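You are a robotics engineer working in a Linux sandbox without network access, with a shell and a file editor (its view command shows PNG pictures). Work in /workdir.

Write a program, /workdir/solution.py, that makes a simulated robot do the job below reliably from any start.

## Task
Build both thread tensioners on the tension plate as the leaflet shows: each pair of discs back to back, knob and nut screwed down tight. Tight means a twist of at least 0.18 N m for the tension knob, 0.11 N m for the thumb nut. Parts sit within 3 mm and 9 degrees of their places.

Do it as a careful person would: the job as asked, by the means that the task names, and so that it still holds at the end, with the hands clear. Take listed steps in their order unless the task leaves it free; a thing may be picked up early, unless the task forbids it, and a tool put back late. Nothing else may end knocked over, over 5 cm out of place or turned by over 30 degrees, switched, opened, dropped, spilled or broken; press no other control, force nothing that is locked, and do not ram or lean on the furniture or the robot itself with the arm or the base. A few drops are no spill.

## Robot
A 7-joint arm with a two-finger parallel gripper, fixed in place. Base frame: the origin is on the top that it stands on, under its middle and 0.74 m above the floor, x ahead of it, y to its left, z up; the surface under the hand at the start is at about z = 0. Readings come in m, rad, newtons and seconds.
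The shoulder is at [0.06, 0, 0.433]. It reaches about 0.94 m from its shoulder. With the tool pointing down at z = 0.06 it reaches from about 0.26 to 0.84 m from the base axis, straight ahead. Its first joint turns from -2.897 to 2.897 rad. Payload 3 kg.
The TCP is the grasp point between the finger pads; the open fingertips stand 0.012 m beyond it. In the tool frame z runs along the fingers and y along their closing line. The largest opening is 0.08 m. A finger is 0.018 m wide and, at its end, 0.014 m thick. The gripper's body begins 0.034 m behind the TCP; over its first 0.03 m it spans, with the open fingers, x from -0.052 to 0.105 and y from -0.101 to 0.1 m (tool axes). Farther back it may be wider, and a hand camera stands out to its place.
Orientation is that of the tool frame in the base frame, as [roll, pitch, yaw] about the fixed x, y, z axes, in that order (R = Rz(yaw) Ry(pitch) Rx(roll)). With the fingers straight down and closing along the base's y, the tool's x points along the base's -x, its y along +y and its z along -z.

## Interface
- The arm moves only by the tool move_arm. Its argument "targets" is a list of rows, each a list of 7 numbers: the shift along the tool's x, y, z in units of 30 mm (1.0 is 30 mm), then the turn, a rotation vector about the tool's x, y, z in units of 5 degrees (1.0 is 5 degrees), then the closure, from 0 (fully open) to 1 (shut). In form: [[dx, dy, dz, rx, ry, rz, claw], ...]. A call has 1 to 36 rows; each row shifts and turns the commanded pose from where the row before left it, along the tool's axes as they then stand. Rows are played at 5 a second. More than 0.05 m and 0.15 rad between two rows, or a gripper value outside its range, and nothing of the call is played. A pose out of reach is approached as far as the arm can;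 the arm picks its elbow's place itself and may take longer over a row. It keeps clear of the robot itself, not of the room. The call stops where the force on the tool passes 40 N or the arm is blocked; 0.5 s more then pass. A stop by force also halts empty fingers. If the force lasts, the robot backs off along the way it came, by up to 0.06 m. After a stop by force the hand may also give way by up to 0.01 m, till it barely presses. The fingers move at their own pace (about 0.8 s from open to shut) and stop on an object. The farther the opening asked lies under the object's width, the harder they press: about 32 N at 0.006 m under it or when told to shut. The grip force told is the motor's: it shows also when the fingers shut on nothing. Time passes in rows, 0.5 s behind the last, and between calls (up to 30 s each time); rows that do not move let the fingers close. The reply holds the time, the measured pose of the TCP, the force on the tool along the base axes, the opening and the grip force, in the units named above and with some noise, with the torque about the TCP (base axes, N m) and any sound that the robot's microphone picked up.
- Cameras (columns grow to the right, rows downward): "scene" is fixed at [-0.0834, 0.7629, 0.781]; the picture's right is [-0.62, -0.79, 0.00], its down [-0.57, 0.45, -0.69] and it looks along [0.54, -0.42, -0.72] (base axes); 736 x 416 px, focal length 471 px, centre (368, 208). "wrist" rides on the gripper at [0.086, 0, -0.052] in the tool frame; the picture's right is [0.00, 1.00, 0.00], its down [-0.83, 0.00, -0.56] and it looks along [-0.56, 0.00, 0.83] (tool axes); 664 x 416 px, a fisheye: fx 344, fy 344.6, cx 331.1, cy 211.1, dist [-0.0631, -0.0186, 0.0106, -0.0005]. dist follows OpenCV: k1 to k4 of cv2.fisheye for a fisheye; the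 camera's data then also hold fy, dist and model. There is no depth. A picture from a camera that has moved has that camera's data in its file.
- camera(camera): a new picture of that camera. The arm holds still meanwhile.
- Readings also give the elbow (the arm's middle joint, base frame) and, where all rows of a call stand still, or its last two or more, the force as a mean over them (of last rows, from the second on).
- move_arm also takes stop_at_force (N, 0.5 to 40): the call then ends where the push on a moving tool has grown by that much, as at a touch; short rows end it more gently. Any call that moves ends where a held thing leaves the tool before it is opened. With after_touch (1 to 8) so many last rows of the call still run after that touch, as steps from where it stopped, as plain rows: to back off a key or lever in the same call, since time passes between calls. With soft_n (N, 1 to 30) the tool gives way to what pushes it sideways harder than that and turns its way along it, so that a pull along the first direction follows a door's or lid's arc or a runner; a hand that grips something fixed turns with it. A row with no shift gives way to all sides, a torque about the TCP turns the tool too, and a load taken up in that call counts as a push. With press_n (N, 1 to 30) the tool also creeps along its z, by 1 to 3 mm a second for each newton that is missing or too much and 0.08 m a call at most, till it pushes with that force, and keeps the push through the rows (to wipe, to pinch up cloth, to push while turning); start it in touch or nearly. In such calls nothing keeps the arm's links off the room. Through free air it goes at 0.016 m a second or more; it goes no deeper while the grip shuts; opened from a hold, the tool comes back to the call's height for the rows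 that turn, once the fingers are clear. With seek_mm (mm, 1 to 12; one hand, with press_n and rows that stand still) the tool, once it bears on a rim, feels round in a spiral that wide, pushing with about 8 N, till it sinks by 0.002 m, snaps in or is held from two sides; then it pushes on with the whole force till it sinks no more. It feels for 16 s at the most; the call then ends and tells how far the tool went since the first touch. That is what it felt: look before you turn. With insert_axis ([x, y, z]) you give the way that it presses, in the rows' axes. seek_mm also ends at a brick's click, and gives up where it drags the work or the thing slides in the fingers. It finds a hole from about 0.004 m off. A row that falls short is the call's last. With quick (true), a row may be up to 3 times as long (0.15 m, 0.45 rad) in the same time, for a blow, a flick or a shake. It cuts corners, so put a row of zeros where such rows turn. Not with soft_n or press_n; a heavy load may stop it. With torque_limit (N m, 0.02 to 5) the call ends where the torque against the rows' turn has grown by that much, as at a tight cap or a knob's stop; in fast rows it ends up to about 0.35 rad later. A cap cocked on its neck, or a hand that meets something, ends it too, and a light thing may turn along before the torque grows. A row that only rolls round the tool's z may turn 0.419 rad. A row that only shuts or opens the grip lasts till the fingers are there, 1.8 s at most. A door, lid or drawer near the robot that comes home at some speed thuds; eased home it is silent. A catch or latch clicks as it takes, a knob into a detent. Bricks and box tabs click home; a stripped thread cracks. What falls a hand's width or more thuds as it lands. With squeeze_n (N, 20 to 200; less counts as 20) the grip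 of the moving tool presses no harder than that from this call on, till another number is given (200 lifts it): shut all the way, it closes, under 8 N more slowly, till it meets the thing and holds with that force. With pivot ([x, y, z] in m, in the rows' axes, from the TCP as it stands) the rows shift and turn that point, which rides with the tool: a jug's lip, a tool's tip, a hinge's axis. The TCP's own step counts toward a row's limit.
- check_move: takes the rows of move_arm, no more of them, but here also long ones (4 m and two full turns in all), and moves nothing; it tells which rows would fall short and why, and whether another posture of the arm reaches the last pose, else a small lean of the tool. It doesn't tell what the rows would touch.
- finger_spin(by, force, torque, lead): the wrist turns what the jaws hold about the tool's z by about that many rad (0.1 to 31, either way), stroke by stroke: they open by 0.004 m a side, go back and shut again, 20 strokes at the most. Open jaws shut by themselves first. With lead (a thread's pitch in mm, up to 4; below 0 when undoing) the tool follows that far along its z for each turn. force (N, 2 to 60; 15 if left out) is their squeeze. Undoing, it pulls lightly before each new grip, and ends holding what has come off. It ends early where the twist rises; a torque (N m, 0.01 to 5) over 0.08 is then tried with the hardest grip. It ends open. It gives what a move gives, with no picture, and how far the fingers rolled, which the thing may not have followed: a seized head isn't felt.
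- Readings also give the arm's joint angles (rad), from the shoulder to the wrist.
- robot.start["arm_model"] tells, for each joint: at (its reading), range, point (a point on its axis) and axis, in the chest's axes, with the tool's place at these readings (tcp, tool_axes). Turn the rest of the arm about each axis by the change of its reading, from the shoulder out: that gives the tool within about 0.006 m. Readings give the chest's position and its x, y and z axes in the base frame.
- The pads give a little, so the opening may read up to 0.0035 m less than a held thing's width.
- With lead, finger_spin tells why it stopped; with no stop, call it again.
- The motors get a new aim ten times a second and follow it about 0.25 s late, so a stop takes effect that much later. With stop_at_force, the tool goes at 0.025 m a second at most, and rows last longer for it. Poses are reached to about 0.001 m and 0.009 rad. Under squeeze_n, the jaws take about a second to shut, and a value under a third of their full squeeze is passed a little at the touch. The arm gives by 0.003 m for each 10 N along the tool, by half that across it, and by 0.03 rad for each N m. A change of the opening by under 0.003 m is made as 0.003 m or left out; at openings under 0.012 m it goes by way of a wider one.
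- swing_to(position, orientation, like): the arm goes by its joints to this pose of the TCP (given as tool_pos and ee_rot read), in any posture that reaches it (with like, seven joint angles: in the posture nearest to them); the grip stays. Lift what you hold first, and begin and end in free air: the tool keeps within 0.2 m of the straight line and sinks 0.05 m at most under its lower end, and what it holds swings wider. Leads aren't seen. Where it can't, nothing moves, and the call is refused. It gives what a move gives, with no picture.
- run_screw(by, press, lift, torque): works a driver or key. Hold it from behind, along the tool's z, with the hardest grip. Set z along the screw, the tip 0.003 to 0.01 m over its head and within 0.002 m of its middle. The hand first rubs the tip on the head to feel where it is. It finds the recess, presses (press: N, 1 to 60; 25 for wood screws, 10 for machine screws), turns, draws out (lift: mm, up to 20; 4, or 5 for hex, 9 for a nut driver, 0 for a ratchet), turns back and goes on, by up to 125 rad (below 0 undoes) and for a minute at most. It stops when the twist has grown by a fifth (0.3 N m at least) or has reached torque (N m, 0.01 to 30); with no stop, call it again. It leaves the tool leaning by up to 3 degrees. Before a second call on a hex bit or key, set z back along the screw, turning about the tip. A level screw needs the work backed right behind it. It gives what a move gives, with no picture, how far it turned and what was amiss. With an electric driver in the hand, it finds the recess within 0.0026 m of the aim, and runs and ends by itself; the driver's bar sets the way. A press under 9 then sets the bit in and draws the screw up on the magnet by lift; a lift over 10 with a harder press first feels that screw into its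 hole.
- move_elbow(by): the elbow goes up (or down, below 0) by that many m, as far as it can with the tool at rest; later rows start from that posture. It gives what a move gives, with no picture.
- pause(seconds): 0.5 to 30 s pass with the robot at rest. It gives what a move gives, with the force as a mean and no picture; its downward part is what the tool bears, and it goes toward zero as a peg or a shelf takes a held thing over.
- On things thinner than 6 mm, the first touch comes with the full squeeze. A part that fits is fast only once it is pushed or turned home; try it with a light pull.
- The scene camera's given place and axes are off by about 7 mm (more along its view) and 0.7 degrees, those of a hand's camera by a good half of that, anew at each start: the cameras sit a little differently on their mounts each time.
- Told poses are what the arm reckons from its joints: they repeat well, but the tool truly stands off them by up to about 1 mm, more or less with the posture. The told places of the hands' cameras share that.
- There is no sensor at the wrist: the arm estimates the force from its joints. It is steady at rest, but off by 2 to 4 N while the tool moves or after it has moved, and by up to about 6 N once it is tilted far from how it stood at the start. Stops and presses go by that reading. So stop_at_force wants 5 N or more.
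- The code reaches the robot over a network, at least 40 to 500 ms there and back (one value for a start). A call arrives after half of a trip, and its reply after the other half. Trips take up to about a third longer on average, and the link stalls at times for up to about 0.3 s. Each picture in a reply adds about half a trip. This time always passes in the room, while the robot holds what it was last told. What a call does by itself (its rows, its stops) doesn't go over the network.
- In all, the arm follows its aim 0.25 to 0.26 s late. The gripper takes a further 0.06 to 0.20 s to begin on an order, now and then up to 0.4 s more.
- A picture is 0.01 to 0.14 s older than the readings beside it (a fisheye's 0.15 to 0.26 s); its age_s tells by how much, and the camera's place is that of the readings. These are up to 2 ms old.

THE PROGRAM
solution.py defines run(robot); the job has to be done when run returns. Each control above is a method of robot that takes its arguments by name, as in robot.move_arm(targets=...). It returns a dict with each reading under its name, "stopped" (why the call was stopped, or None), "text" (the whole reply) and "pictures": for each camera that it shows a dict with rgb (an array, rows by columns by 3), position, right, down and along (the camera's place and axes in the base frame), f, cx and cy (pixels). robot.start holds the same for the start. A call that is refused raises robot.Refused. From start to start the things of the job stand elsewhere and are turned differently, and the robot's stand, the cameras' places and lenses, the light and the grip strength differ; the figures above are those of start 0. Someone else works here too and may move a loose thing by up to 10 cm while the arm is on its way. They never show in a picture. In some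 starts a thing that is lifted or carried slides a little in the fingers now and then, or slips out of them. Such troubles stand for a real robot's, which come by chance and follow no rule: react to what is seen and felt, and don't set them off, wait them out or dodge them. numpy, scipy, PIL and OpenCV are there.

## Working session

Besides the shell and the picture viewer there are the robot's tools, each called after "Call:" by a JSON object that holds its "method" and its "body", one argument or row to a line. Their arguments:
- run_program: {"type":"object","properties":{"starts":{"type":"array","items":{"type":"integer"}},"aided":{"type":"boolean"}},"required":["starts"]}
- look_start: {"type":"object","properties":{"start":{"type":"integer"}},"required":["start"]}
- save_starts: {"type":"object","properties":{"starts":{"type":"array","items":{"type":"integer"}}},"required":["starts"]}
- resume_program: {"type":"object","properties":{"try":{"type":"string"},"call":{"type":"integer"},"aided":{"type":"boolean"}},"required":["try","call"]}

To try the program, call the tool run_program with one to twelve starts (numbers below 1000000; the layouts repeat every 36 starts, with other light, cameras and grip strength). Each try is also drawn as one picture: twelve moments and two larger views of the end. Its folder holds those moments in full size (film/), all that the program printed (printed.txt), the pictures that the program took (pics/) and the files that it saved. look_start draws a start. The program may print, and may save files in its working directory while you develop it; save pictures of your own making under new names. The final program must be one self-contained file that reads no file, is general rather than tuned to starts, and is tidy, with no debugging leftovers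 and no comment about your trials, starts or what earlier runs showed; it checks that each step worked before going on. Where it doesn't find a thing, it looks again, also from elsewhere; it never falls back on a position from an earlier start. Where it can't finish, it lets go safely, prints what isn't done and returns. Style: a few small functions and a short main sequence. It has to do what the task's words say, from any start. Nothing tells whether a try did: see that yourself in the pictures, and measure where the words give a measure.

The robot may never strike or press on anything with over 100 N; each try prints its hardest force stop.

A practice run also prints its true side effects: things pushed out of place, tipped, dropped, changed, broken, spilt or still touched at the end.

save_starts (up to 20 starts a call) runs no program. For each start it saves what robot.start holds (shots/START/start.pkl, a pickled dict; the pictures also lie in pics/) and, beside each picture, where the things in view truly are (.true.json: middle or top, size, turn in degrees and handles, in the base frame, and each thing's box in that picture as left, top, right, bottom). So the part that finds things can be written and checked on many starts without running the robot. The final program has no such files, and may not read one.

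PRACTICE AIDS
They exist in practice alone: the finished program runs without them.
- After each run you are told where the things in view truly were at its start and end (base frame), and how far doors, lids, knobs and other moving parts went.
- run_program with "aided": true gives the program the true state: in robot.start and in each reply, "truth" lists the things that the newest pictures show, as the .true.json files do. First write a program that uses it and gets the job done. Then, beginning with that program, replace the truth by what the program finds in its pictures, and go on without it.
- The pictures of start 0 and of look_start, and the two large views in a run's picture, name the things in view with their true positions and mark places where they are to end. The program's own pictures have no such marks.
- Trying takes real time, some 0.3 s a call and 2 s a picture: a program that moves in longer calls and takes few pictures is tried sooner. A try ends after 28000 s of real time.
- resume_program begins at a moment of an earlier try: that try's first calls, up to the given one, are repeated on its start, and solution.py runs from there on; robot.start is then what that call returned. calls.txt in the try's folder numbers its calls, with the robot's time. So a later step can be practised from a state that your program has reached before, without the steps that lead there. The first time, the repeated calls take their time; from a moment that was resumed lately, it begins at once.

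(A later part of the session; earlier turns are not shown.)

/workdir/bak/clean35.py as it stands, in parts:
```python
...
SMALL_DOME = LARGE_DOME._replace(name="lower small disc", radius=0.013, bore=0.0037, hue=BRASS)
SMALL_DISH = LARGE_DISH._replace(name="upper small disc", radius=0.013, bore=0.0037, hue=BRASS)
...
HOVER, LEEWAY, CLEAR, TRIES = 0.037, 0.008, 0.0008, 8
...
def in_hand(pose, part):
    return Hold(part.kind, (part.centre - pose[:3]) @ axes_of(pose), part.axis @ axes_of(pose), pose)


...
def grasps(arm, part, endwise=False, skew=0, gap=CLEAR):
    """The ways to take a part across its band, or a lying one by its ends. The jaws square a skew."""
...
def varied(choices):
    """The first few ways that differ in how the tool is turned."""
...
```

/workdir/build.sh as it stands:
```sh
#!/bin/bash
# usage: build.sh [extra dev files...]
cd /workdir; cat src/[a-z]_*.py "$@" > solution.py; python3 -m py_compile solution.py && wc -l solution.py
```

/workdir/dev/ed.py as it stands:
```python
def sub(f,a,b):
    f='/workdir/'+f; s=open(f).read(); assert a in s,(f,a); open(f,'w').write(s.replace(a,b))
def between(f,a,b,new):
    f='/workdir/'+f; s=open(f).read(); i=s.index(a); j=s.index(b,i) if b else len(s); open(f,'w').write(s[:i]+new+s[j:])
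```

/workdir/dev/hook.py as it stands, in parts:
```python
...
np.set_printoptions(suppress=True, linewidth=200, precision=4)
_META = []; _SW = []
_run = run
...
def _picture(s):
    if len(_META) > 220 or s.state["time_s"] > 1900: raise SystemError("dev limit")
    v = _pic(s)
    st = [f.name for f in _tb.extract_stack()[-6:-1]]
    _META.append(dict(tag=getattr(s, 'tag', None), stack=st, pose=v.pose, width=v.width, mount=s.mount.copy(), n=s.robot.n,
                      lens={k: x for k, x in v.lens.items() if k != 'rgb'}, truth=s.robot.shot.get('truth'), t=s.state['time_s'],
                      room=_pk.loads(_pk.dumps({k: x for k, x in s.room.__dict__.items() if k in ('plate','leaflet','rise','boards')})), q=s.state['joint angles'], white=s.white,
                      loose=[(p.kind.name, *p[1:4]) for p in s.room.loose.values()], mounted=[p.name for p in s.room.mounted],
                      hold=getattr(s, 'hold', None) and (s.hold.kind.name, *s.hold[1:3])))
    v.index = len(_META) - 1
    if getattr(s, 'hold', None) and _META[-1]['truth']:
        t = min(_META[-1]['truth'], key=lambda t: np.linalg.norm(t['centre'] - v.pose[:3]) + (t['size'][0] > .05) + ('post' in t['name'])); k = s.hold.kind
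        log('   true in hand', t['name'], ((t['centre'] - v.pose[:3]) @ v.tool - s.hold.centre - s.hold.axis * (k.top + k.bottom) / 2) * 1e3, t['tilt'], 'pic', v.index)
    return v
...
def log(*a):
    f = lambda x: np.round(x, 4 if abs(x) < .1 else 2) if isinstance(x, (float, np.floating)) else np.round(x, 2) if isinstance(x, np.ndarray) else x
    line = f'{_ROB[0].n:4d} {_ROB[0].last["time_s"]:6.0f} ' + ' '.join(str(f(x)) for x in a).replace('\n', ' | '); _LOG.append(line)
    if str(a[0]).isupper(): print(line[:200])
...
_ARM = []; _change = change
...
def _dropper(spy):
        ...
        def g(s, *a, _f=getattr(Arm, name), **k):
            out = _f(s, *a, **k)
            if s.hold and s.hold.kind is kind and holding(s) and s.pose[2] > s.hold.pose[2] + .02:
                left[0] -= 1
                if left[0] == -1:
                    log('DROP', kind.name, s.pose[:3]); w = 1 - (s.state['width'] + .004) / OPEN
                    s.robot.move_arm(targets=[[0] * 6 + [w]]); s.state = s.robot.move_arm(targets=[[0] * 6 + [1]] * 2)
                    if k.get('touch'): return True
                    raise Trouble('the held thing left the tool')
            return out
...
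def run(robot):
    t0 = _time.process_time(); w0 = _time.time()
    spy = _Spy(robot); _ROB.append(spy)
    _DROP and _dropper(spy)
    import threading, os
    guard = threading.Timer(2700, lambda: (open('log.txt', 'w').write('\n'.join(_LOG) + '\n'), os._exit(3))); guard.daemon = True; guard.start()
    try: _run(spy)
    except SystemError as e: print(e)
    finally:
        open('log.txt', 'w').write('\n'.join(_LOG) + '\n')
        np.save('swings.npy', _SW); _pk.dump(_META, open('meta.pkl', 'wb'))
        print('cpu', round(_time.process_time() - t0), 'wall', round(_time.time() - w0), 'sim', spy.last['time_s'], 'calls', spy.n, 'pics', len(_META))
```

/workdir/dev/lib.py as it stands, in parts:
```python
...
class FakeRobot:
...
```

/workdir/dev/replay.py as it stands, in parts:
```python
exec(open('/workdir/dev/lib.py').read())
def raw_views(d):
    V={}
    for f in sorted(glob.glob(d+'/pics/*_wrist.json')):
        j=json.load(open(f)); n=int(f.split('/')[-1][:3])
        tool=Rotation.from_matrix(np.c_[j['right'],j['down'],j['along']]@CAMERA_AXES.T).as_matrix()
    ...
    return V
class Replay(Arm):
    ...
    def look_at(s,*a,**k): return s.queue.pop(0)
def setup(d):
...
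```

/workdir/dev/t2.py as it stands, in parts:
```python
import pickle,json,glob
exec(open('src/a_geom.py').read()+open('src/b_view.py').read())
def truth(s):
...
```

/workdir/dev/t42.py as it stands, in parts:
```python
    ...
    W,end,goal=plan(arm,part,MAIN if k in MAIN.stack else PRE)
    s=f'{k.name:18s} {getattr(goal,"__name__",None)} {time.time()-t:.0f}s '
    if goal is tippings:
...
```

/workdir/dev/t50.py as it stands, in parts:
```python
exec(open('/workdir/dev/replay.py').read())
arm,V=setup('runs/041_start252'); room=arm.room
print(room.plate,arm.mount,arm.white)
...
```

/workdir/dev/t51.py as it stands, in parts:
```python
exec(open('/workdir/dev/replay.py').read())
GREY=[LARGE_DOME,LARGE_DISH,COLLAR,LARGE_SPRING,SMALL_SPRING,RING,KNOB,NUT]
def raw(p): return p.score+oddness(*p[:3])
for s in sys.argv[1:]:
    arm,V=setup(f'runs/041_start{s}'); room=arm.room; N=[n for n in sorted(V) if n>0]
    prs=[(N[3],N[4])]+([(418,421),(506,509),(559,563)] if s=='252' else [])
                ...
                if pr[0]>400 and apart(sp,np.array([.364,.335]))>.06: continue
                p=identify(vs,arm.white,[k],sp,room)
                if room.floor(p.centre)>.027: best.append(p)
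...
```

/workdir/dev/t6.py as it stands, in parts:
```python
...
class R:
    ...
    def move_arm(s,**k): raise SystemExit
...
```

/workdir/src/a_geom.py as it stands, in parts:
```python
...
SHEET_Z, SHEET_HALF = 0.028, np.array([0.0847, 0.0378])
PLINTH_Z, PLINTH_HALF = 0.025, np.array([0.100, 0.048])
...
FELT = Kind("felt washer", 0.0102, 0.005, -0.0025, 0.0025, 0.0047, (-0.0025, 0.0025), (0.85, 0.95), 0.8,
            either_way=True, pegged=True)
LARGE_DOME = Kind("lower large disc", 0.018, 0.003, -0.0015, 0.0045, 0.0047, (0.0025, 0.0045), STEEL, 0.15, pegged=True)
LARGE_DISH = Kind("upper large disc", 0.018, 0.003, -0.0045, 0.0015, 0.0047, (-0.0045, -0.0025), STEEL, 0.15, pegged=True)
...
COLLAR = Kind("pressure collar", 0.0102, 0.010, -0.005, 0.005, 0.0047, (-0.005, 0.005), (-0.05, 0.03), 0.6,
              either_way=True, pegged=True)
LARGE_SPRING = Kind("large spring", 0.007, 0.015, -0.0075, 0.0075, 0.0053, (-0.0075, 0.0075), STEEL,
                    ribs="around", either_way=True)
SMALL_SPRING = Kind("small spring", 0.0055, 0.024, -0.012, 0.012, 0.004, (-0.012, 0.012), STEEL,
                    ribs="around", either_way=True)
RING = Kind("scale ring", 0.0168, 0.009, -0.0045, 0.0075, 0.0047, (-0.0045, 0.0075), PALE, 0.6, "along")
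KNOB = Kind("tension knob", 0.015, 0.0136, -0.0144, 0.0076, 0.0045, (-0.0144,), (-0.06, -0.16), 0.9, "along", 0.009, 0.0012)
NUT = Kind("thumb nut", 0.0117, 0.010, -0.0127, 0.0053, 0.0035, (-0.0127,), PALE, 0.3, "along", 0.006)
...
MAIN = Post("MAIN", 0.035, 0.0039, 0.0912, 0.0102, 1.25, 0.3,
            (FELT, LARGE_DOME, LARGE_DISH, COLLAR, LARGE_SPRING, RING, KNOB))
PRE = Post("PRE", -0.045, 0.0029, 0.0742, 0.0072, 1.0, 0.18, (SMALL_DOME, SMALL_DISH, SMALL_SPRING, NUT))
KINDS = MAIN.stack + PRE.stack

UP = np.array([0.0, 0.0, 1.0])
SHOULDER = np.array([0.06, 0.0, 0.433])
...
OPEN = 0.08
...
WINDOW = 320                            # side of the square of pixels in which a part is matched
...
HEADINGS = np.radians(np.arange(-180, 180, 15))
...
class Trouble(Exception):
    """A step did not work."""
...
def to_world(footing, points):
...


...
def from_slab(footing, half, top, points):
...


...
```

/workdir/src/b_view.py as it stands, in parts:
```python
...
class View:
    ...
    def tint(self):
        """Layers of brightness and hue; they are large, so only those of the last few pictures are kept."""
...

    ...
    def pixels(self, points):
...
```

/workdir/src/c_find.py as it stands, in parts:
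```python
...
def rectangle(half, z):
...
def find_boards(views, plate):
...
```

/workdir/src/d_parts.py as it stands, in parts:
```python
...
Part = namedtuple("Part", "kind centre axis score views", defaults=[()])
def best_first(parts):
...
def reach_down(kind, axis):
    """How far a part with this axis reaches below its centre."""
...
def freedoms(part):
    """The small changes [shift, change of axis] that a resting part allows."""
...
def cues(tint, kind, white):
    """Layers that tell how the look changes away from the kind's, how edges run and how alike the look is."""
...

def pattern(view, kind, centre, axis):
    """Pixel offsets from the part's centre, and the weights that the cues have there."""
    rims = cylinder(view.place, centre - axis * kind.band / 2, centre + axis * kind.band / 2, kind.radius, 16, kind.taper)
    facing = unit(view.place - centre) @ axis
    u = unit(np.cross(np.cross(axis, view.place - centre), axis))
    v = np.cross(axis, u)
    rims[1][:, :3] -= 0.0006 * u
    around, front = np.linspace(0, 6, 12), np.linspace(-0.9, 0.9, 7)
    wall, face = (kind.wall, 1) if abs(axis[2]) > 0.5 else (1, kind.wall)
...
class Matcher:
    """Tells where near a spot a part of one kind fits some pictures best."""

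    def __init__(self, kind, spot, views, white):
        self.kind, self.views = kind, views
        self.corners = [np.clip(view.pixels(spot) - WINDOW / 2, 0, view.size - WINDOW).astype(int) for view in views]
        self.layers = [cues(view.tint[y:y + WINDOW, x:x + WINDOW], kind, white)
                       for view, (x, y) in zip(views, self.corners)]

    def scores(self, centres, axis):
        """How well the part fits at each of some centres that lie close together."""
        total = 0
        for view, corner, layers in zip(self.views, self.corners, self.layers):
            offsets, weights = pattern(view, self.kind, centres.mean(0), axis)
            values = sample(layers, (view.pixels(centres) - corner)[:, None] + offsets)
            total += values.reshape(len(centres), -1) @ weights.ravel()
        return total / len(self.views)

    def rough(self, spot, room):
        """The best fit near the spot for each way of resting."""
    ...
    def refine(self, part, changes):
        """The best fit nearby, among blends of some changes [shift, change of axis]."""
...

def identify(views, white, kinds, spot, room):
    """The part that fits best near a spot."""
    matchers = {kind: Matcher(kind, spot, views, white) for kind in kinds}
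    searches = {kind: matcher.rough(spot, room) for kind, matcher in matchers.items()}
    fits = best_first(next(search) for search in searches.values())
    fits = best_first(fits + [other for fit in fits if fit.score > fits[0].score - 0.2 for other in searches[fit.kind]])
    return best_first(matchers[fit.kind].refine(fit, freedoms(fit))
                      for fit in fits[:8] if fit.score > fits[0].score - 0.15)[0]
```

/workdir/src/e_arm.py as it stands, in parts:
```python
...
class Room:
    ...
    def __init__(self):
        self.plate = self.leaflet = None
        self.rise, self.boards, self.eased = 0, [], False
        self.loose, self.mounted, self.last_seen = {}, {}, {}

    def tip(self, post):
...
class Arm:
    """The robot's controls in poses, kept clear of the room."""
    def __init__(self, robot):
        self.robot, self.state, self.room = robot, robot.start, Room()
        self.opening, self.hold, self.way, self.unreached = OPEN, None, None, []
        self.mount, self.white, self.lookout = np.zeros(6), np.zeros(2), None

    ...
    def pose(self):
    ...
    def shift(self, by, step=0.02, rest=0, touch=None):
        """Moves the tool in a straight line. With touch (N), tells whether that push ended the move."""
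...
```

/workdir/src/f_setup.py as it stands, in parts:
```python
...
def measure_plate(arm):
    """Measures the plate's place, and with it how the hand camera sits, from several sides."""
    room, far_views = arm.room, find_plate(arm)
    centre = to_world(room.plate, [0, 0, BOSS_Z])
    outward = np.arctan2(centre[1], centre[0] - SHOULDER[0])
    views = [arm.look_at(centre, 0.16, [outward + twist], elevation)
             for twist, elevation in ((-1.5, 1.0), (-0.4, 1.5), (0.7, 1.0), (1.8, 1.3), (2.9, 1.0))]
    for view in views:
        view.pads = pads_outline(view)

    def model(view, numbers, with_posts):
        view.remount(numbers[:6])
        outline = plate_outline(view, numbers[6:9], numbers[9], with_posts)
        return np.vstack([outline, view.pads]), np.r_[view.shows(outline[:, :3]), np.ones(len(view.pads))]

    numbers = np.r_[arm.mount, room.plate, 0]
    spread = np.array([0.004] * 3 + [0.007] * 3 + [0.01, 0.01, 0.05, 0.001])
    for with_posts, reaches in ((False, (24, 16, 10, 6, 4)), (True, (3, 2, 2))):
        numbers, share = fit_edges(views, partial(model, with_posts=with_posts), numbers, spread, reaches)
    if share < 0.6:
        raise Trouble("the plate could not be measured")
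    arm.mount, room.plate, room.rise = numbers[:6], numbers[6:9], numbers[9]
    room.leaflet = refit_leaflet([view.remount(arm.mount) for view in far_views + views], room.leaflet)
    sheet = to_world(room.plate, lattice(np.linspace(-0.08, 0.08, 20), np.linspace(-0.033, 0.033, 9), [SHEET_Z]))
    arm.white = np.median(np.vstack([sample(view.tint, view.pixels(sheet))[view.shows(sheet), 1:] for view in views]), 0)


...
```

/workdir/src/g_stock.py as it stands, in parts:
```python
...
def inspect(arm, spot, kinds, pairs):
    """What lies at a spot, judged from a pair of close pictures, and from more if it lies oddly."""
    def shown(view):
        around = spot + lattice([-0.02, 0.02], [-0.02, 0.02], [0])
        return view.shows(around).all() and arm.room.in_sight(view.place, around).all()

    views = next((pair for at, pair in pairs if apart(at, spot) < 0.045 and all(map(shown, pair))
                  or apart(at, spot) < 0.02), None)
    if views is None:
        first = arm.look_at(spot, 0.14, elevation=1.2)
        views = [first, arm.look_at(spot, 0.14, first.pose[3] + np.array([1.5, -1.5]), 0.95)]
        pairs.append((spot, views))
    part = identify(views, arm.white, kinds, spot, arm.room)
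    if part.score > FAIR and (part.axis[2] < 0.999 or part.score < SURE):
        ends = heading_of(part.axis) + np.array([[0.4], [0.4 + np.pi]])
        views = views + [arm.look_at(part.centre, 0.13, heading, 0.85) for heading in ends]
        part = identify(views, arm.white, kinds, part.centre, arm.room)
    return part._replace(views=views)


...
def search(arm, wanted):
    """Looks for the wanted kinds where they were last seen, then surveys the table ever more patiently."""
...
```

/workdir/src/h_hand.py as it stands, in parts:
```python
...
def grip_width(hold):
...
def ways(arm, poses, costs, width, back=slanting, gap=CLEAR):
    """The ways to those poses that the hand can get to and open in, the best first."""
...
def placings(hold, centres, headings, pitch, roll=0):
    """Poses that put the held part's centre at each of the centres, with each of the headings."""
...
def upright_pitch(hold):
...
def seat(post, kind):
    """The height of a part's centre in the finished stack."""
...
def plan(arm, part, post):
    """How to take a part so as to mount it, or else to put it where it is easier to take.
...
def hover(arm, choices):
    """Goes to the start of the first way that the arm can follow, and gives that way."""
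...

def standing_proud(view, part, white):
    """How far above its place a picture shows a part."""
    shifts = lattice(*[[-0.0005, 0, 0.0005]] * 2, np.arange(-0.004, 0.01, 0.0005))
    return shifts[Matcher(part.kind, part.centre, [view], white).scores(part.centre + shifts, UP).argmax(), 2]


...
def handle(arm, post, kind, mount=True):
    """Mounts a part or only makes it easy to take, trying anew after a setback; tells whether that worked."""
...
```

```bash
cd /workdir && export OMP_NUM_THREADS=1 && grep -n -A8 "^def rectangle\|^def placed_outline\|^def line" src/b_view.py src/c_find.py && python3 - <<'E'
import sys,re; sys.path.insert(0,'dev')
from ed import *
sub('src/d_parts.py','''def pattern(view, kind, centre, axis):''','''def trust(view, plate):
    """How much each cue counts for a grey part. Before the grey sheet only edges tell, and its own rim misleads."""
    sheet = np.zeros(view.size[::-1], np.float32)
    for height in (PLINTH_Z, SHEET_Z):
        cv2.fillPoly(sheet, [view.pixels(to_world(plate, rectangle(SHEET_HALF, height)[:, :3])).astype(np.int32)], 1)
    inside, outside = cv2.erode(sheet, None, iterations=9), 1 - cv2.dilate(sheet, None, iterations=4)
    return outside[..., None] + inside[..., None] * np.float32([0, 0, 1.7, 1.7, 0])


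def pattern(view, kind, centre, axis):''')
between('src/d_parts.py','    def __init__(self, kind, spot, views, white):','    def scores(','''    def __init__(self, kind, spot, views, room):
        self.kind, self.views = kind, views
        self.corners = [np.clip(view.pixels(spot) - WINDOW / 2, 0, view.size - WINDOW).astype(int) for view in views]
        windows = [(view, np.s_[y:y + WINDOW, x:x + WINDOW]) for view, (x, y) in zip(views, self.corners)]
        self.layers = [cues(view.tint[window], kind, room.white) for view, window in windows]
        if kind in GREYS and from_slab(room.plate, PLINTH_HALF, 2 * PLINTH_Z, spot) < 0.005:
            for layers, (view, window) in zip(self.layers, windows):
                layers *= trust(view, room.plate)[window]

''')
sub('src/a_geom.py','KINDS = MAIN.stack + PRE.stack\n','KINDS = MAIN.stack + PRE.stack\nGREYS = LARGE_DOME, LARGE_DISH, COLLAR, RING, KNOB, NUT\n')
sub('src/d_parts.py','def identify(views, white, kinds, spot, room):','def identify(views, kinds, spot, room):')
sub('src/d_parts.py','Matcher(kind, spot, views, white) for','Matcher(kind, spot, views, room) for')
sub('src/g_stock.py','identify(views, arm.white, kinds','identify(views, kinds')
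sub('src/h_hand.py','arm.white','arm.room')
sub('src/h_hand.py','def standing_proud(view, part, white):','def standing_proud(view, part, room):')
sub('src/h_hand.py','[view], white)','[view], room)')
sub('src/h_hand.py','standing_proud(after, part, arm.room)','standing_proud(after, part, room)')
sub('src/f_setup.py','arm.white =','room.white =')
sub('src/e_arm.py','self.mount, self.white, self.lookout = np.zeros(6), np.zeros(2), None','self.mount, self.lookout = np.zeros(6), None')
sub('src/e_arm.py','self.rise, self.boards, self.eased = 0, [], False','self.rise, self.white, self.boards, self.eased = 0, np.zeros(2), [], False')
sub('dev/t51.py','identify(vs,arm.white,[k]','identify(vs,[k]')
sub('dev/t51.py','COLLAR,LARGE_SPRING,SMALL_SPRING,RING','COLLAR,RING')
E
grep -n "white" src/*.py | cut -c1-150
(timeout 400 python3 dev/t51.py 252 > v/o1.txt 2>&1 &) ; timeout 400 python3 dev/t51.py 220 222 224 > v/o2.txt 2>&1; sleep 5; cat v/o1.txt v/o2.txt
```

```text
src/b_view.py:75:def line(a, b, count):
src/b_view.py-76-    a, b = np.asarray(a, float), np.asarray(b, float)
src/b_view.py-77-    steps = np.linspace(0, 1, count + 2)[1:-1, None]
src/b_view.py-78-    return np.c_[a + steps * (b - a), np.tile(unit(b - a), (count, 1))]
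src/b_view.py-79-
src/b_view.py-80-
src/b_view.py-81-def arc(centre, u, v, angles):
src/b_view.py-82-    cos, sin = np.cos(angles)[:, None], np.sin(angles)[:, None]
src/b_view.py-83-    return np.c_[centre + cos * u + sin * v, unit(cos * v - sin * u)]
--
src/c_find.py:65:def rectangle(half, z):
src/c_find.py-66-    corners = np.c_[half * [[1, 1], [1, -1], [-1, -1], [-1, 1]], np.full(4, z)]
src/c_find.py-67-    return np.vstack([line(corners[i - 1], corners[i], 24) for i in range(4)])
src/c_find.py-68-
src/c_find.py-69-
src/c_find.py:70:def placed_outline(footing, outline):
src/c_find.py-71-    return np.c_[to_world(footing, outline[:, :3]), to_world([0, 0, footing[2]], outline[:, 3:])]
src/c_find.py-72-
src/c_find.py-73-
src/c_find.py-74-def board_outline(view, board):
src/c_find.py-75-    """A board's upper edges; those count that stand against the table."""
src/c_find.py-76-    outline = placed_outline(board, rectangle(BOARD_HALF, BOARD_Z))
src/c_find.py-77-    behind = (np.cross(UP, outline[:, 3:]) * (view.place - outline[:, :3])).sum(1) < 0.03
src/c_find.py-78-    return outline, behind & view.shows(outline[:, :3])
src/d_parts.py:72:def cues(tint, kind, white):
src/d_parts.py:80:    off = np.linalg.norm(cv2.GaussianBlur(tint[..., 1:], (0, 0), 1.0) - np.float32(white + kind.hue), axis=-1)
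src/d_parts.py:140:        self.layers = [cues(view.tint[window], kind, room.white) for view, window in windows]
src/e_arm.py:68:        self.rise, self.white, self.boards, self.eased = 0, np.zeros(2), [], False
src/f_setup.py:68:    room.white = np.median(np.vstack([sample(view.tint, view.pixels(sheet))[view.shows(sheet), 1:] for view in views]), 0)
252 (17, 20)
   lower large disc   0.09 raw 0.21 tilt 89 at [-59.  -6.  46.]
   upper large disc   0.10 raw 0.25 tilt 13 at [ 24. -27.  33.]
   pressure collar    0.21 raw 0.31 tilt 0 at [-45.   3.  43.]
   scale ring         0.22 raw 0.26 tilt 24 at [-52.   5.  35.]
   tension knob       0.21 raw 0.21 tilt 0 at [-49.   5.  42.]
   thumb nut          0.27 raw 0.27 tilt 0 at [-46.   4.  41.]
252 (418, 421)
   lower large disc   0.34 raw 0.44 tilt 0 at [ 62. -19.  30.]
   upper large disc   0.33 raw 0.44 tilt 180 at [ 62. -19.  30.]
   pressure collar    0.10 raw 0.22 tilt 89 at [  5. -12.  38.]
   scale ring         0.30 raw 0.34 tilt 30 at [ 64. -18.  35.]
   tension knob       0.16 raw 0.17 tilt 90 at [ 13. -18.  43.]
   thumb nut          0.17 raw 0.21 tilt 55 at [ 44. -23.  40.]
252 (506, 509)
   lower large disc   0.32 raw 0.42 tilt 0 at [ 61. -20.  30.]
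   upper large disc   0.32 raw 0.47 tilt 27 at [ 61. -18.  36.]
   pressure collar    0.09 raw 0.21 tilt 94 at [ 58. -11.  38.]
   scale ring         0.35 raw 0.39 tilt 12 at [ 61. -19.  30.]
   tension knob       0.23 raw 0.23 tilt 0 at [ 58. -19.  42.]
   thumb nut          0.21 raw 0.21 tilt 0 at [ 55. -20.  41.]
252 (559, 563)
   lower large disc   0.35 raw 0.45 tilt 0 at [ 62. -19.  30.]
   upper large disc   0.33 raw 0.44 tilt 180 at [ 62. -19.  30.]
   pressure collar    0.07 raw 0.18 tilt 92 at [ 7. -9. 38.]
   scale ring         0.23 raw 0.27 tilt 31 at [ 65. -19.  37.]
   tension knob       0.19 raw 0.23 tilt 55 at [ 7. 21. 44.]
   thumb nut          0.23 raw 0.27 tilt 50 at [  6. -10.  40.]
220 (16, 20)
   lower large disc   0.12 raw 0.24 tilt 91 at [-59.  -7.  46.]
   upper large disc   0.12 raw 0.24 tilt 91 at [-59.  -7.  46.]
   pressure collar    0.19 raw 0.29 tilt 0 at [-43.   3.  43.]
   scale ring         0.18 raw 0.22 tilt 16 at [-47.  -9.  34.]
   tension knob       0.20 raw 0.20 tilt 0 at [-48.   6.  42.]
   thumb nut          0.23 raw 0.23 tilt 0 at [-44.   5.  41.]
222 (18, 22)
   lower large disc   0.13 raw 0.25 tilt 90 at [-60.  -7.  46.]
   upper large disc   0.13 raw 0.25 tilt 90 at [-60.  -7.  46.]
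   pressure collar    0.08 raw 0.20 tilt 90 at [-32.  -8.  38.]
   scale ring         0.20 raw 0.24 tilt 24 at [23.  4. 51.]
   tension knob       0.14 raw 0.16 tilt 89 at [28. -7. 43.]
   thumb nut          0.14 raw 0.16 tilt 91 at [-36. -10.  40.]
224 (18, 21)
   lower large disc   0.12 raw 0.23 tilt 89 at [-60.  -4.  46.]
   upper large disc   0.12 raw 0.23 tilt 89 at [-60.  -4.  46.]
   pressure collar    0.18 raw 0.28 tilt 0 at [-42.   2.  43.]
   scale ring         0.21 raw 0.25 tilt 15 at [-48.   8.  33.]
   tension knob       0.17 raw 0.18 tilt 82 at [ 33. -29.  43.]
   thumb nut          0.18 raw 0.19 tilt 84 at [ 34. -28.  40.]
```

```bash
cd /workdir && export OMP_NUM_THREADS=1 && python3 - <<'E'
import sys,re; sys.path.insert(0,'dev')
from ed import *
between('src/d_parts.py','    sheet = np.zeros(view.size[::-1], np.float32)','def pattern(','''    rims = [view.pixels(to_world(plate, rectangle(SHEET_HALF, z)[:, :3])) for z in (SHEET_Z, PLINTH_Z)]
    top, bottom = (cv2.fillPoly(np.zeros(view.size[::-1], np.float32), [rim.astype(np.int32)], 1) for rim in rims)
    inside, outside = (cv2.erode(mask, None, iterations=4)[..., None] for mask in (top, 1 - np.maximum(top, bottom)))
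    return outside + inside * np.float32([0, 0, 1.9, 1.9, 0])


''')
E
cat > dev/t52.py <<'E'
exec(open('/workdir/dev/replay.py').read())
arm,V=setup('runs/041_start252'); room=arm.room
room.boards=find_boards([V[n] for n in (258,261,265,268,271,274)],room.plate)
room.mounted[FELT]=Part(FELT,np.r_[room.tip(MAIN)[:2],seat(MAIN,FELT)],UP,1)
X=np.array([.351,.333,.032])
for pr in [(418,421),(506,509),(559,563),(298,301),(418,421,506,509),(559,563,567,571)]:
    vs=[V[n] for n in pr]; m=Matcher(LARGE_DOME,X,vs,room)
    R=best_first(m.refine(f,freedoms(f)) for f in best_first(m.rough(X,room))[:5])
    print(pr,[(round(float(p.score),2),round(np.degrees(np.arccos(p.axis[2])))) for p in R],R[0].centre)
arm.state=FakeRobot.start
t=time.time(); ch,end,goal=plan(arm,R[0],MAIN); print(goal,[w.pose for w in ch[:2]],time.time()-t)
for k in (LARGE_DOME,LARGE_DISH,COLLAR,RING,KNOB):
    room.mounted={o:Part(o,np.r_[room.tip(MAIN)[:2],seat(MAIN,o)],UP,1) for o in MAIN.stack[:MAIN.stack.index(k)]}
    out=[]
    for l in ([62,-19],[70,10],[5,-18],[-10,0],[10,25]):
        c=to_world(room.plate,[l[0]*1e-3,l[1]*1e-3,SHEET_Z+reach_down(k,UP)]); t=time.time()
        ch,end,goal=plan(arm,Part(k,c,UP,1),MAIN); out.append((getattr(goal,'__name__','mount') if goal else None,round(time.time()-t)))
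    print(k.name,out,flush=True)
E
timeout 280 python3 dev/t52.py
```

```text
(418, 421) [(0.42, 0), (0.37, 1), (0.37, 3), (0.37, 1), (0.37, 3)] [0.363  0.3345 0.0296]
(506, 509) [(0.43, 0), (0.43, 8), (0.4, 8), (0.4, 6), (0.34, 180)] [0.363  0.3348 0.0295]
(559, 563) [(0.42, 0), (0.38, 6), (0.37, 3), (0.37, 2), (0.34, 6)] [0.3632 0.3346 0.0294]
(298, 301) [(0.45, 0), (0.39, 2), (0.37, 1), (0.31, 180), (0.25, 0)] [0.3621 0.3351 0.0295]
(418, 421, 506, 509) [(0.43, 0), (0.38, 3), (0.38, 2), (0.38, 4), (0.25, 180)] [0.363  0.3345 0.0295]
(559, 563, 567, 571) [(0.4, 0), (0.34, 5), (0.34, 5), (0.33, 1), (0.32, 5)] [0.3631 0.3346 0.0295]
None [] 12.545228719711304
lower large disc [(None, 12), (None, 13), (None, 12), (None, 11), (None, 12)]
upper large disc [('mount', 1), ('mount', 2), ('mount', 2), ('mount', 2), ('mount', 2)]
pressure collar [('mount', 2), ('mount', 1), ('mount', 1), ('mount', 2), ('mount', 2)]
scale ring [('mount', 1), ('mount', 1), ('mount', 1), ('mount', 1), ('mount', 1)]
tension knob [('mount', 1), ('mount', 1), ('mount', 1), ('mount', 1), ('mount', 1)]
```

```bash
cd /workdir && export OMP_NUM_THREADS=1 && cat > dev/t53.py <<'E'
exec(open('/workdir/dev/replay.py').read())
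arm,V=setup('runs/041_start252'); room=arm.room
room.boards=find_boards([V[n] for n in (258,261,265,268,271,274)],room.plate)
arm.state=FakeRobot.start
for k in (LARGE_DOME,SMALL_DOME,FELT,SMALL_DISH):
    post=MAIN if k in MAIN.stack else PRE
    for l in ([62,-19,28],[0,-120,0]):
        c=to_world(room.plate,np.array(l)*1e-3+reach_down(k,UP)*UP); t=time.time(); p=Part(k,c,UP,1)
        g=[len(varied(grasps(arm,p,False,0,gap))) for gap in (CLEAR,-CLEAR,-1.5*CLEAR)]
        ch,end,goal=plan(arm,p,post); print(k.name,l,g,(getattr(goal,'__name__','mount') if goal else None,round(time.time()-t)), ch and (in_hand(ch[0].pose,p).centre,ch[0].pose),flush=True)
E
timeout 280 python3 dev/t53.py; grep -n -A16 "^def plan" bak/clean35.py; grep -l "DROP lower" runs/*/printed.txt
```

```text
lower large disc [62, -19, 28] [0, 8, 8] (None, 13) []
lower large disc [0, -120, 0] [0, 8, 8] (None, 13) []
lower small disc [62, -19, 28] [0, 8, 8] (None, 11) []
lower small disc [0, -120, 0] [0, 8, 8] (None, 14) []
felt washer [62, -19, 28] [6, 8, 8] ('mount', 3) (array([0.    , 0.    , 0.0105]), array([0.3627, 0.3344, 0.041 , 2.0921, 0.    , 0.    ]))
felt washer [0, -120, 0] [8, 8, 8] ('mount', 3) (array([0.    , 0.    , 0.0105]), array([ 0.4249,  0.4353,  0.013 , -0.0023,  0.    ,  0.    ]))
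upper small disc [62, -19, 28] [8, 8, 8] ('mount', 3) (array([0.   , 0.   , 0.009]), array([0.3627, 0.3344, 0.0415, 2.3539, 0.    , 0.    ]))
upper small disc [0, -120, 0] [8, 8, 8] ('mount', 3) (array([0.   , 0.   , 0.009]), array([ 0.4249,  0.4353,  0.0135, -0.0023,  0.    ,  0.    ]))
1212:def plan(arm, part, post):
1213-    """How to take a part so as to mount it, or else to put it where it is easier to take.
1214-
1215-    Gives some ways to take it, the part with the axis that they count on, and the goal, if there is any.
1216-    """
1217-    down = lying(part.axis)
1218-    ends = [part, part._replace(axis=-part.axis)] if down and part.kind.either_way else [part]
1219-    options = [(partial(mountings, post),)] * bool(post) + [(standings,)] * down
1220-    options += [(layings if down else standings, endwise, skew, gap) for gap in (CLEAR, -CLEAR)
1221-                for skew in (0, 0.09, -0.09, 0.3, -0.3, 0.45, -0.45) for endwise in (False, True)[:1 + down]]
1222-    for (goal, *manner), end in product(options, ends):
1223-        found = varied(serving(goal, arm, end, grasps(arm, end, *manner)))
1224-        if found:
1225-            return found, end, goal
1226-    return [], part, None
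1227-
1228-
runs/026_start71/printed.txt
```

```bash
cd /workdir; grep -A12 "DROP" runs/026_start71/log.txt | cut -c1-220; grep -h "NUDGE" runs/0[23]*/log.txt | cut -c1-170 | head -12; grep -h -B3 -A3 "hold" runs/04[0]_start20[13]/log.txt | grep -i "hold\|stopped\|touch\|settle" | cut -c1-230 | head -24; cat dev/flip.py
```

```text
 477    770 DROP lower small disc [0.67 0.22 0.06]
 481    775 trouble the lower small disc did not come up
 481    775 advance lower small disc True
 488    783 inspect [0.667, 0.224, 0.018] lower small disc 0.71 tilt 0 [100, 101] ('small tension disc', [0.3, 0.9, 0.0], 180)
 488    783 plan mount [665.31 221.89  15.52] [0. 0. 1.]
 493    788 again [ 0.08 -0.08  0.03] 0.68 0.71  102
 502    800 hold [-1.07  0.    7.04] [ 0. -0. -1.] 0.025 30.1 [ 0.66  0.22  0.02 -0.26  0.   -0.  ]
 504    801    true in hand small tension disc [ 0.64 -0.4   0.15] 180 pic 103
 508    805    true in hand small tension disc [-0.05  0.22  0.35] 180 pic 104
 511    809 poke lower small disc [-0.01 -0.29 -6.8 ] 0.025
 512    811 poke lower small disc [ -0.     0.71 -30.6 ] 0.025
 516    816 seat lower small disc 0.68 absent [0.0] 105
 516    816 advance upper small disc True
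   5      7 NUDGE [441.2  380.9   24.1    1.31   0.     0.  ] [1.5, 0.4, -1.6] None
   5      7 NUDGE [441.6  381.2   24.1    1.31   0.     0.  ] [1.9, 0.7, 0.1] None
   6      9 NUDGE [441.8  381.4   24.1    1.31   0.     0.  ] [1.3, -0.6, -0.5] stopped in row 5: the force on the tool changed by as much as was asked; the commanded pos
   7     10 NUDGE [441.9  381.5   24.1    1.31   0.     0.  ] [0.9, -1.0, 1.4] None
   8     14 NUDGE [472.5  412.7   24.3    1.31   0.     0.  ] [-0.9, -0.1, 2.7] None
  22     40 NUDGE [742.   215.5   24.2    1.83   0.6   -0.  ] [2.3, -1.3, 0.8] None
  23     42 NUDGE [743.   215.8   18.3    1.83   0.6   -0.  ] [2.0, -0.1, 0.7] None
  24     43 NUDGE [742.7  215.6   16.9    1.83   0.6   -0.  ] [2.8, -0.3, 1.1] None
  25     48 NUDGE [755.8  149.1   20.9    1.83   0.6   -0.  ] [0.8, 2.7, 9.0] None
   5     20 NUDGE [441.4  381.    24.1    1.31   0.     0.  ] [1.6, -0.7, 1.2] None
   6     22 NUDGE [441.6  381.2   24.1    1.31   0.     0.  ] [2.6, 0.0, -0.5] stopped in row 6: the force on the tool changed by as much as was asked; the commanded pose
   7     26 NUDGE [472.8  412.8   24.2    1.31   0.01  -0.  ] [-1.6, -1.8, 3.9] None
 140    224 hold [-0.07  0.    5.48] [0.34 0.   0.94] 0.0234 45.5 [ 0.64  0.43  0.02  0.79 -0.35 -0.  ]
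 260    433 hold [ 2.51 -0.   10.24] [ 0.34 -0.    0.94] 0.0234 45.0 [ 0.41  0.53  0.02  1.05 -0.35  0.  ]
 410    709 hold [-0.11  0.    7.58] [-0.65  0.   -0.76] 0.0234 45.4 [ 0.17  0.57  0.02 -2.71  0.89 -0.01]
 461    800 hold [ 2.81 -0.    7.84] [ 0.76  0.   -0.64] 0.023 45.6 [ 0.42  0.33  0.05  0.79 -0.01 -0.2 ]
 488    840 hold [-0.03 -0.    5.31] [0.34 0.   0.94] 0.0234 45.1 [ 0.12  0.56  0.02  1.31 -0.35 -0.  ]
 554    951 hold [ 3.51  0.   10.53] [0.34 0.   0.94] 0.0234 45.2 [ 0.03  0.59  0.02 -2.09 -0.35 -0.  ]
 206    366 hold [0.53 0.   7.71] [ 0.  0. -1.] 0.0248 43.2 [ 0.58 -0.41  0.02  2.35  0.    0.  ]
 211    377 touch _down [ 0.31 -0.48 -1.31]
 241    428 settle force 13.75 [-0.03  0.02  1.22]
 243    431 hold [ 6.45  0.   11.63] [0.34 0.   0.94] 0.0241 43.1 [ 0.52 -0.08  0.01  2.62 -0.35 -0.  ]
 316    564 hold [ 5.76 -0.   10.21] [0.34 0.   0.94] 0.0241 42.9 [ 0.53  0.18  0.02 -2.36 -0.35 -0.  ]
 383    694 hold [ 6.24 -0.   11.06] [ 0.34 -0.    0.94] 0.0245 43.1 [ 0.52  0.17  0.02 -2.36 -0.35  0.  ]
 452    826 hold [ 5.8   0.   10.24] [ 0.34 -0.    0.94] 0.0245 43.3 [ 0.52  0.17  0.02 -2.36 -0.35  0.  ]

_wrap('tip_over', lambda arm, c: log('TIP', arm.hold.kind.name, arm.hold.pose[4]), lambda out, arm, c: log('tipped', arm.pose))
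def _state(arm, k):
    p = arm.room.loose.get(k); log('STATE', k.name, p and p.centre * 1e3, p and p.axis, p and p.score)
def _find(arm, k):
    search(arm, [k]); _state(arm, k); return arm.room.loose[k]
def _right(arm, post, k):
    for _ in range(4):
        if _find(arm, k).axis[2] > .9 or _ == 3: return
        handle(arm, post, k, mount=False)
def _down(arm, extra):
    h = arm.hold; way = hover(arm, standings(arm, h._replace(kind=h.kind._replace(bottom=h.kind.bottom - extra))))
    arm.shift(-way.back, .003, touch=7); arm.shift(-.006 * UP, .001, touch=6); let_go(arm)
def _run(robot):
    arm = Arm(robot); room = arm.room
    arm.shift(max(0.38 - arm.pose[2], 0) * UP); measure_plate(arm); search(arm, KINDS)
    which = int(np.argmin([abs(room.plate[:2] - p).sum() for p in ([.325, .315], [.453, -.219], [.502, .099], [.425, .315])]))
    log('WHICH', which)
    if which < 2:
        post, dome, dish = ((MAIN, LARGE_DOME, LARGE_DISH), (PRE, SMALL_DOME, SMALL_DISH))[which]
        c, e, g = plan(arm, room.loose.pop(dome), post); take(arm, c, e); _down(arm, .004); _find(arm, dome)
        for a, b in ((dome, dish), (dish, dome)):
            room.last_seen[b] = room.loose.pop(a).centre; room.loose[a] = room.loose.pop(b)._replace(kind=a)
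            _right(arm, post, b)
    for post, k in ([], [], [(MAIN, RING), (PRE, NUT)], [(PRE, NUT), (PRE, NUT)])[which]:
      try:
        _flat = flat; globals()['flat'] = lambda k: True
        room.loose[k] = room.loose[k]._replace(axis=-UP); handle(arm, post, k, mount=False)
        globals()['flat'] = _flat
        _right(arm, post, k)
      except (Trouble, IndexError, KeyError) as t: log('HARNESS', repr(t)[:60]); recover(arm)
```

```bash
cd /workdir && export OMP_NUM_THREADS=1 && python3 - <<'E'
import sys,re; sys.path.insert(0,'dev')
from ed import *
sub('src/h_hand.py','''        options = [(partial(mountings, post),)] * bool(post) + [(standings,)] * down
''','''        gaps = (CLEAR, -CLEAR) if part.kind.pegged and not down else (CLEAR,)
        options = [(partial(mountings, post), False, 0, gap) for gap in gaps if post] + [(standings,)] * down
''')
sub('dev/hook.py','white=s.white','white=s.room.white')
sub('dev/hook.py',"('plate','leaflet','rise','boards')","('plate','leaflet','rise','boards','white')")
sub('dev/hook.py',"threading.Timer(2700, lambda: (open('log.txt', 'w').write('\\n'.join(_LOG) + '\\n'), os._exit(3)))","threading.Timer(1500, lambda: (open('log.txt', 'w').write('\\n'.join(_LOG) + '\\n'), os._exit(3)))")
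sub('dev/hook.py','if len(_META) > 220 or s.state["time_s"] > 1900:','if len(_META) > 200 or s.state["time_s"] > 1500 or _time.time() - _T0 > 1200:')
sub('dev/hook.py','_META = []; _SW = []','_META = []; _SW = []; _T0 = _time.time()')
E
cat > dev/drop.py <<'E'

def _run(robot):
    arm = Arm(robot); room = arm.room
    arm.shift(max(0.38 - arm.pose[2], 0) * UP); measure_plate(arm); search(arm, KINDS)
    which = int(np.argmin([abs(room.plate[:2] - p).sum() for p in ([.425, .315], [.475, .165], [.10, -.50], [.525, .315])]))
    P = SHEET_Z
    post, drops = [(MAIN, {LARGE_DOME: [.0, -.015, P], LARGE_DISH: [.065, -.012, P], COLLAR: [.01, -.015, P]}),
                   (PRE, {SMALL_DOME: [0, -.12, 0], SMALL_SPRING: [-.02, -.015, P], NUT: [-.01, -.012, P]}),
                   (MAIN, {LARGE_DOME: [0, -.12, 0], RING: [-.005, -.012, P], KNOB: [-.005, -.012, P]}),
                   (PRE, {SMALL_DOME: [-.02, -.015, P], SMALL_DISH: [-.02, -.015, P], NUT: [0, -.12, 0]})][which]
    last = list(drops)[-1]; log('WHICH', which); _take = take
    def take2(arm, c, part):
        _take(arm, c, part)
        if part.kind in drops:
            spot = to_world(room.plate, drops.pop(part.kind)) + (0.025 - part.kind.bottom) * UP
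            poses = placings(arm.hold, [spot], room.plate[2] + HEADINGS, upright_pitch(arm.hold))
            way = hover(arm, ways(arm, poses, 0 * poses[:, 2], grip_width(arm.hold))); arm.shift(-way.back, .01)
            log('DROP', part.kind.name, arm.pose[:3]); w = 1 - (arm.state['width'] + .005) / OPEN
            arm.robot.move_arm(targets=[[0] * 6 + [w]]); arm.state = arm.robot.move_arm(targets=[[0] * 6 + [1]] * 2)
            raise Trouble('the held thing left the tool')
    handle(arm, MAIN, RING, mount=False) if which == 2 else handle(arm, PRE, NUT, mount=False) if post is PRE else None
    globals()['take'] = take2; _ARM.append(arm)
    arm.lookout = arm.look_at(room.tip(post), 0.14, elevation=0.8), arm.joints
    for kind in post.stack[:post.stack.index(last) + 1]:
        ok = handle(arm, post, kind); log('DONE', kind.name, ok)
        if not ok: break
E
./build.sh dev/hook.py dev/drop.py; timeout 100 python3 dev/t53.py | cut -c1-200| head -4
```

```text
1742 solution.py
lower large disc [62, -19, 28] [0, 8, 8] ('mount', 4) (array([0.    , 0.    , 0.0105]), array([0.3627, 0.3344, 0.04  , 2.0921, 0.    , 0.    ]))
lower large disc [0, -120, 0] [0, 8, 8] ('mount', 4) (array([0.    , 0.    , 0.0105]), array([ 0.4249,  0.4353,  0.012 , -0.0023,  0.    ,  0.    ]))
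lower small disc [62, -19, 28] [0, 8, 8] ('mount', 4) (array([0.    , 0.    , 0.0105]), array([0.3627, 0.3344, 0.04  , 2.0921, 0.    , 0.    ]))
lower small disc [0, -120, 0] [0, 8, 8] ('mount', 3) (array([0.    , 0.    , 0.0105]), array([ 0.4249,  0.4353,  0.012 , -0.0023,  0.    ,  0.    ]))
```

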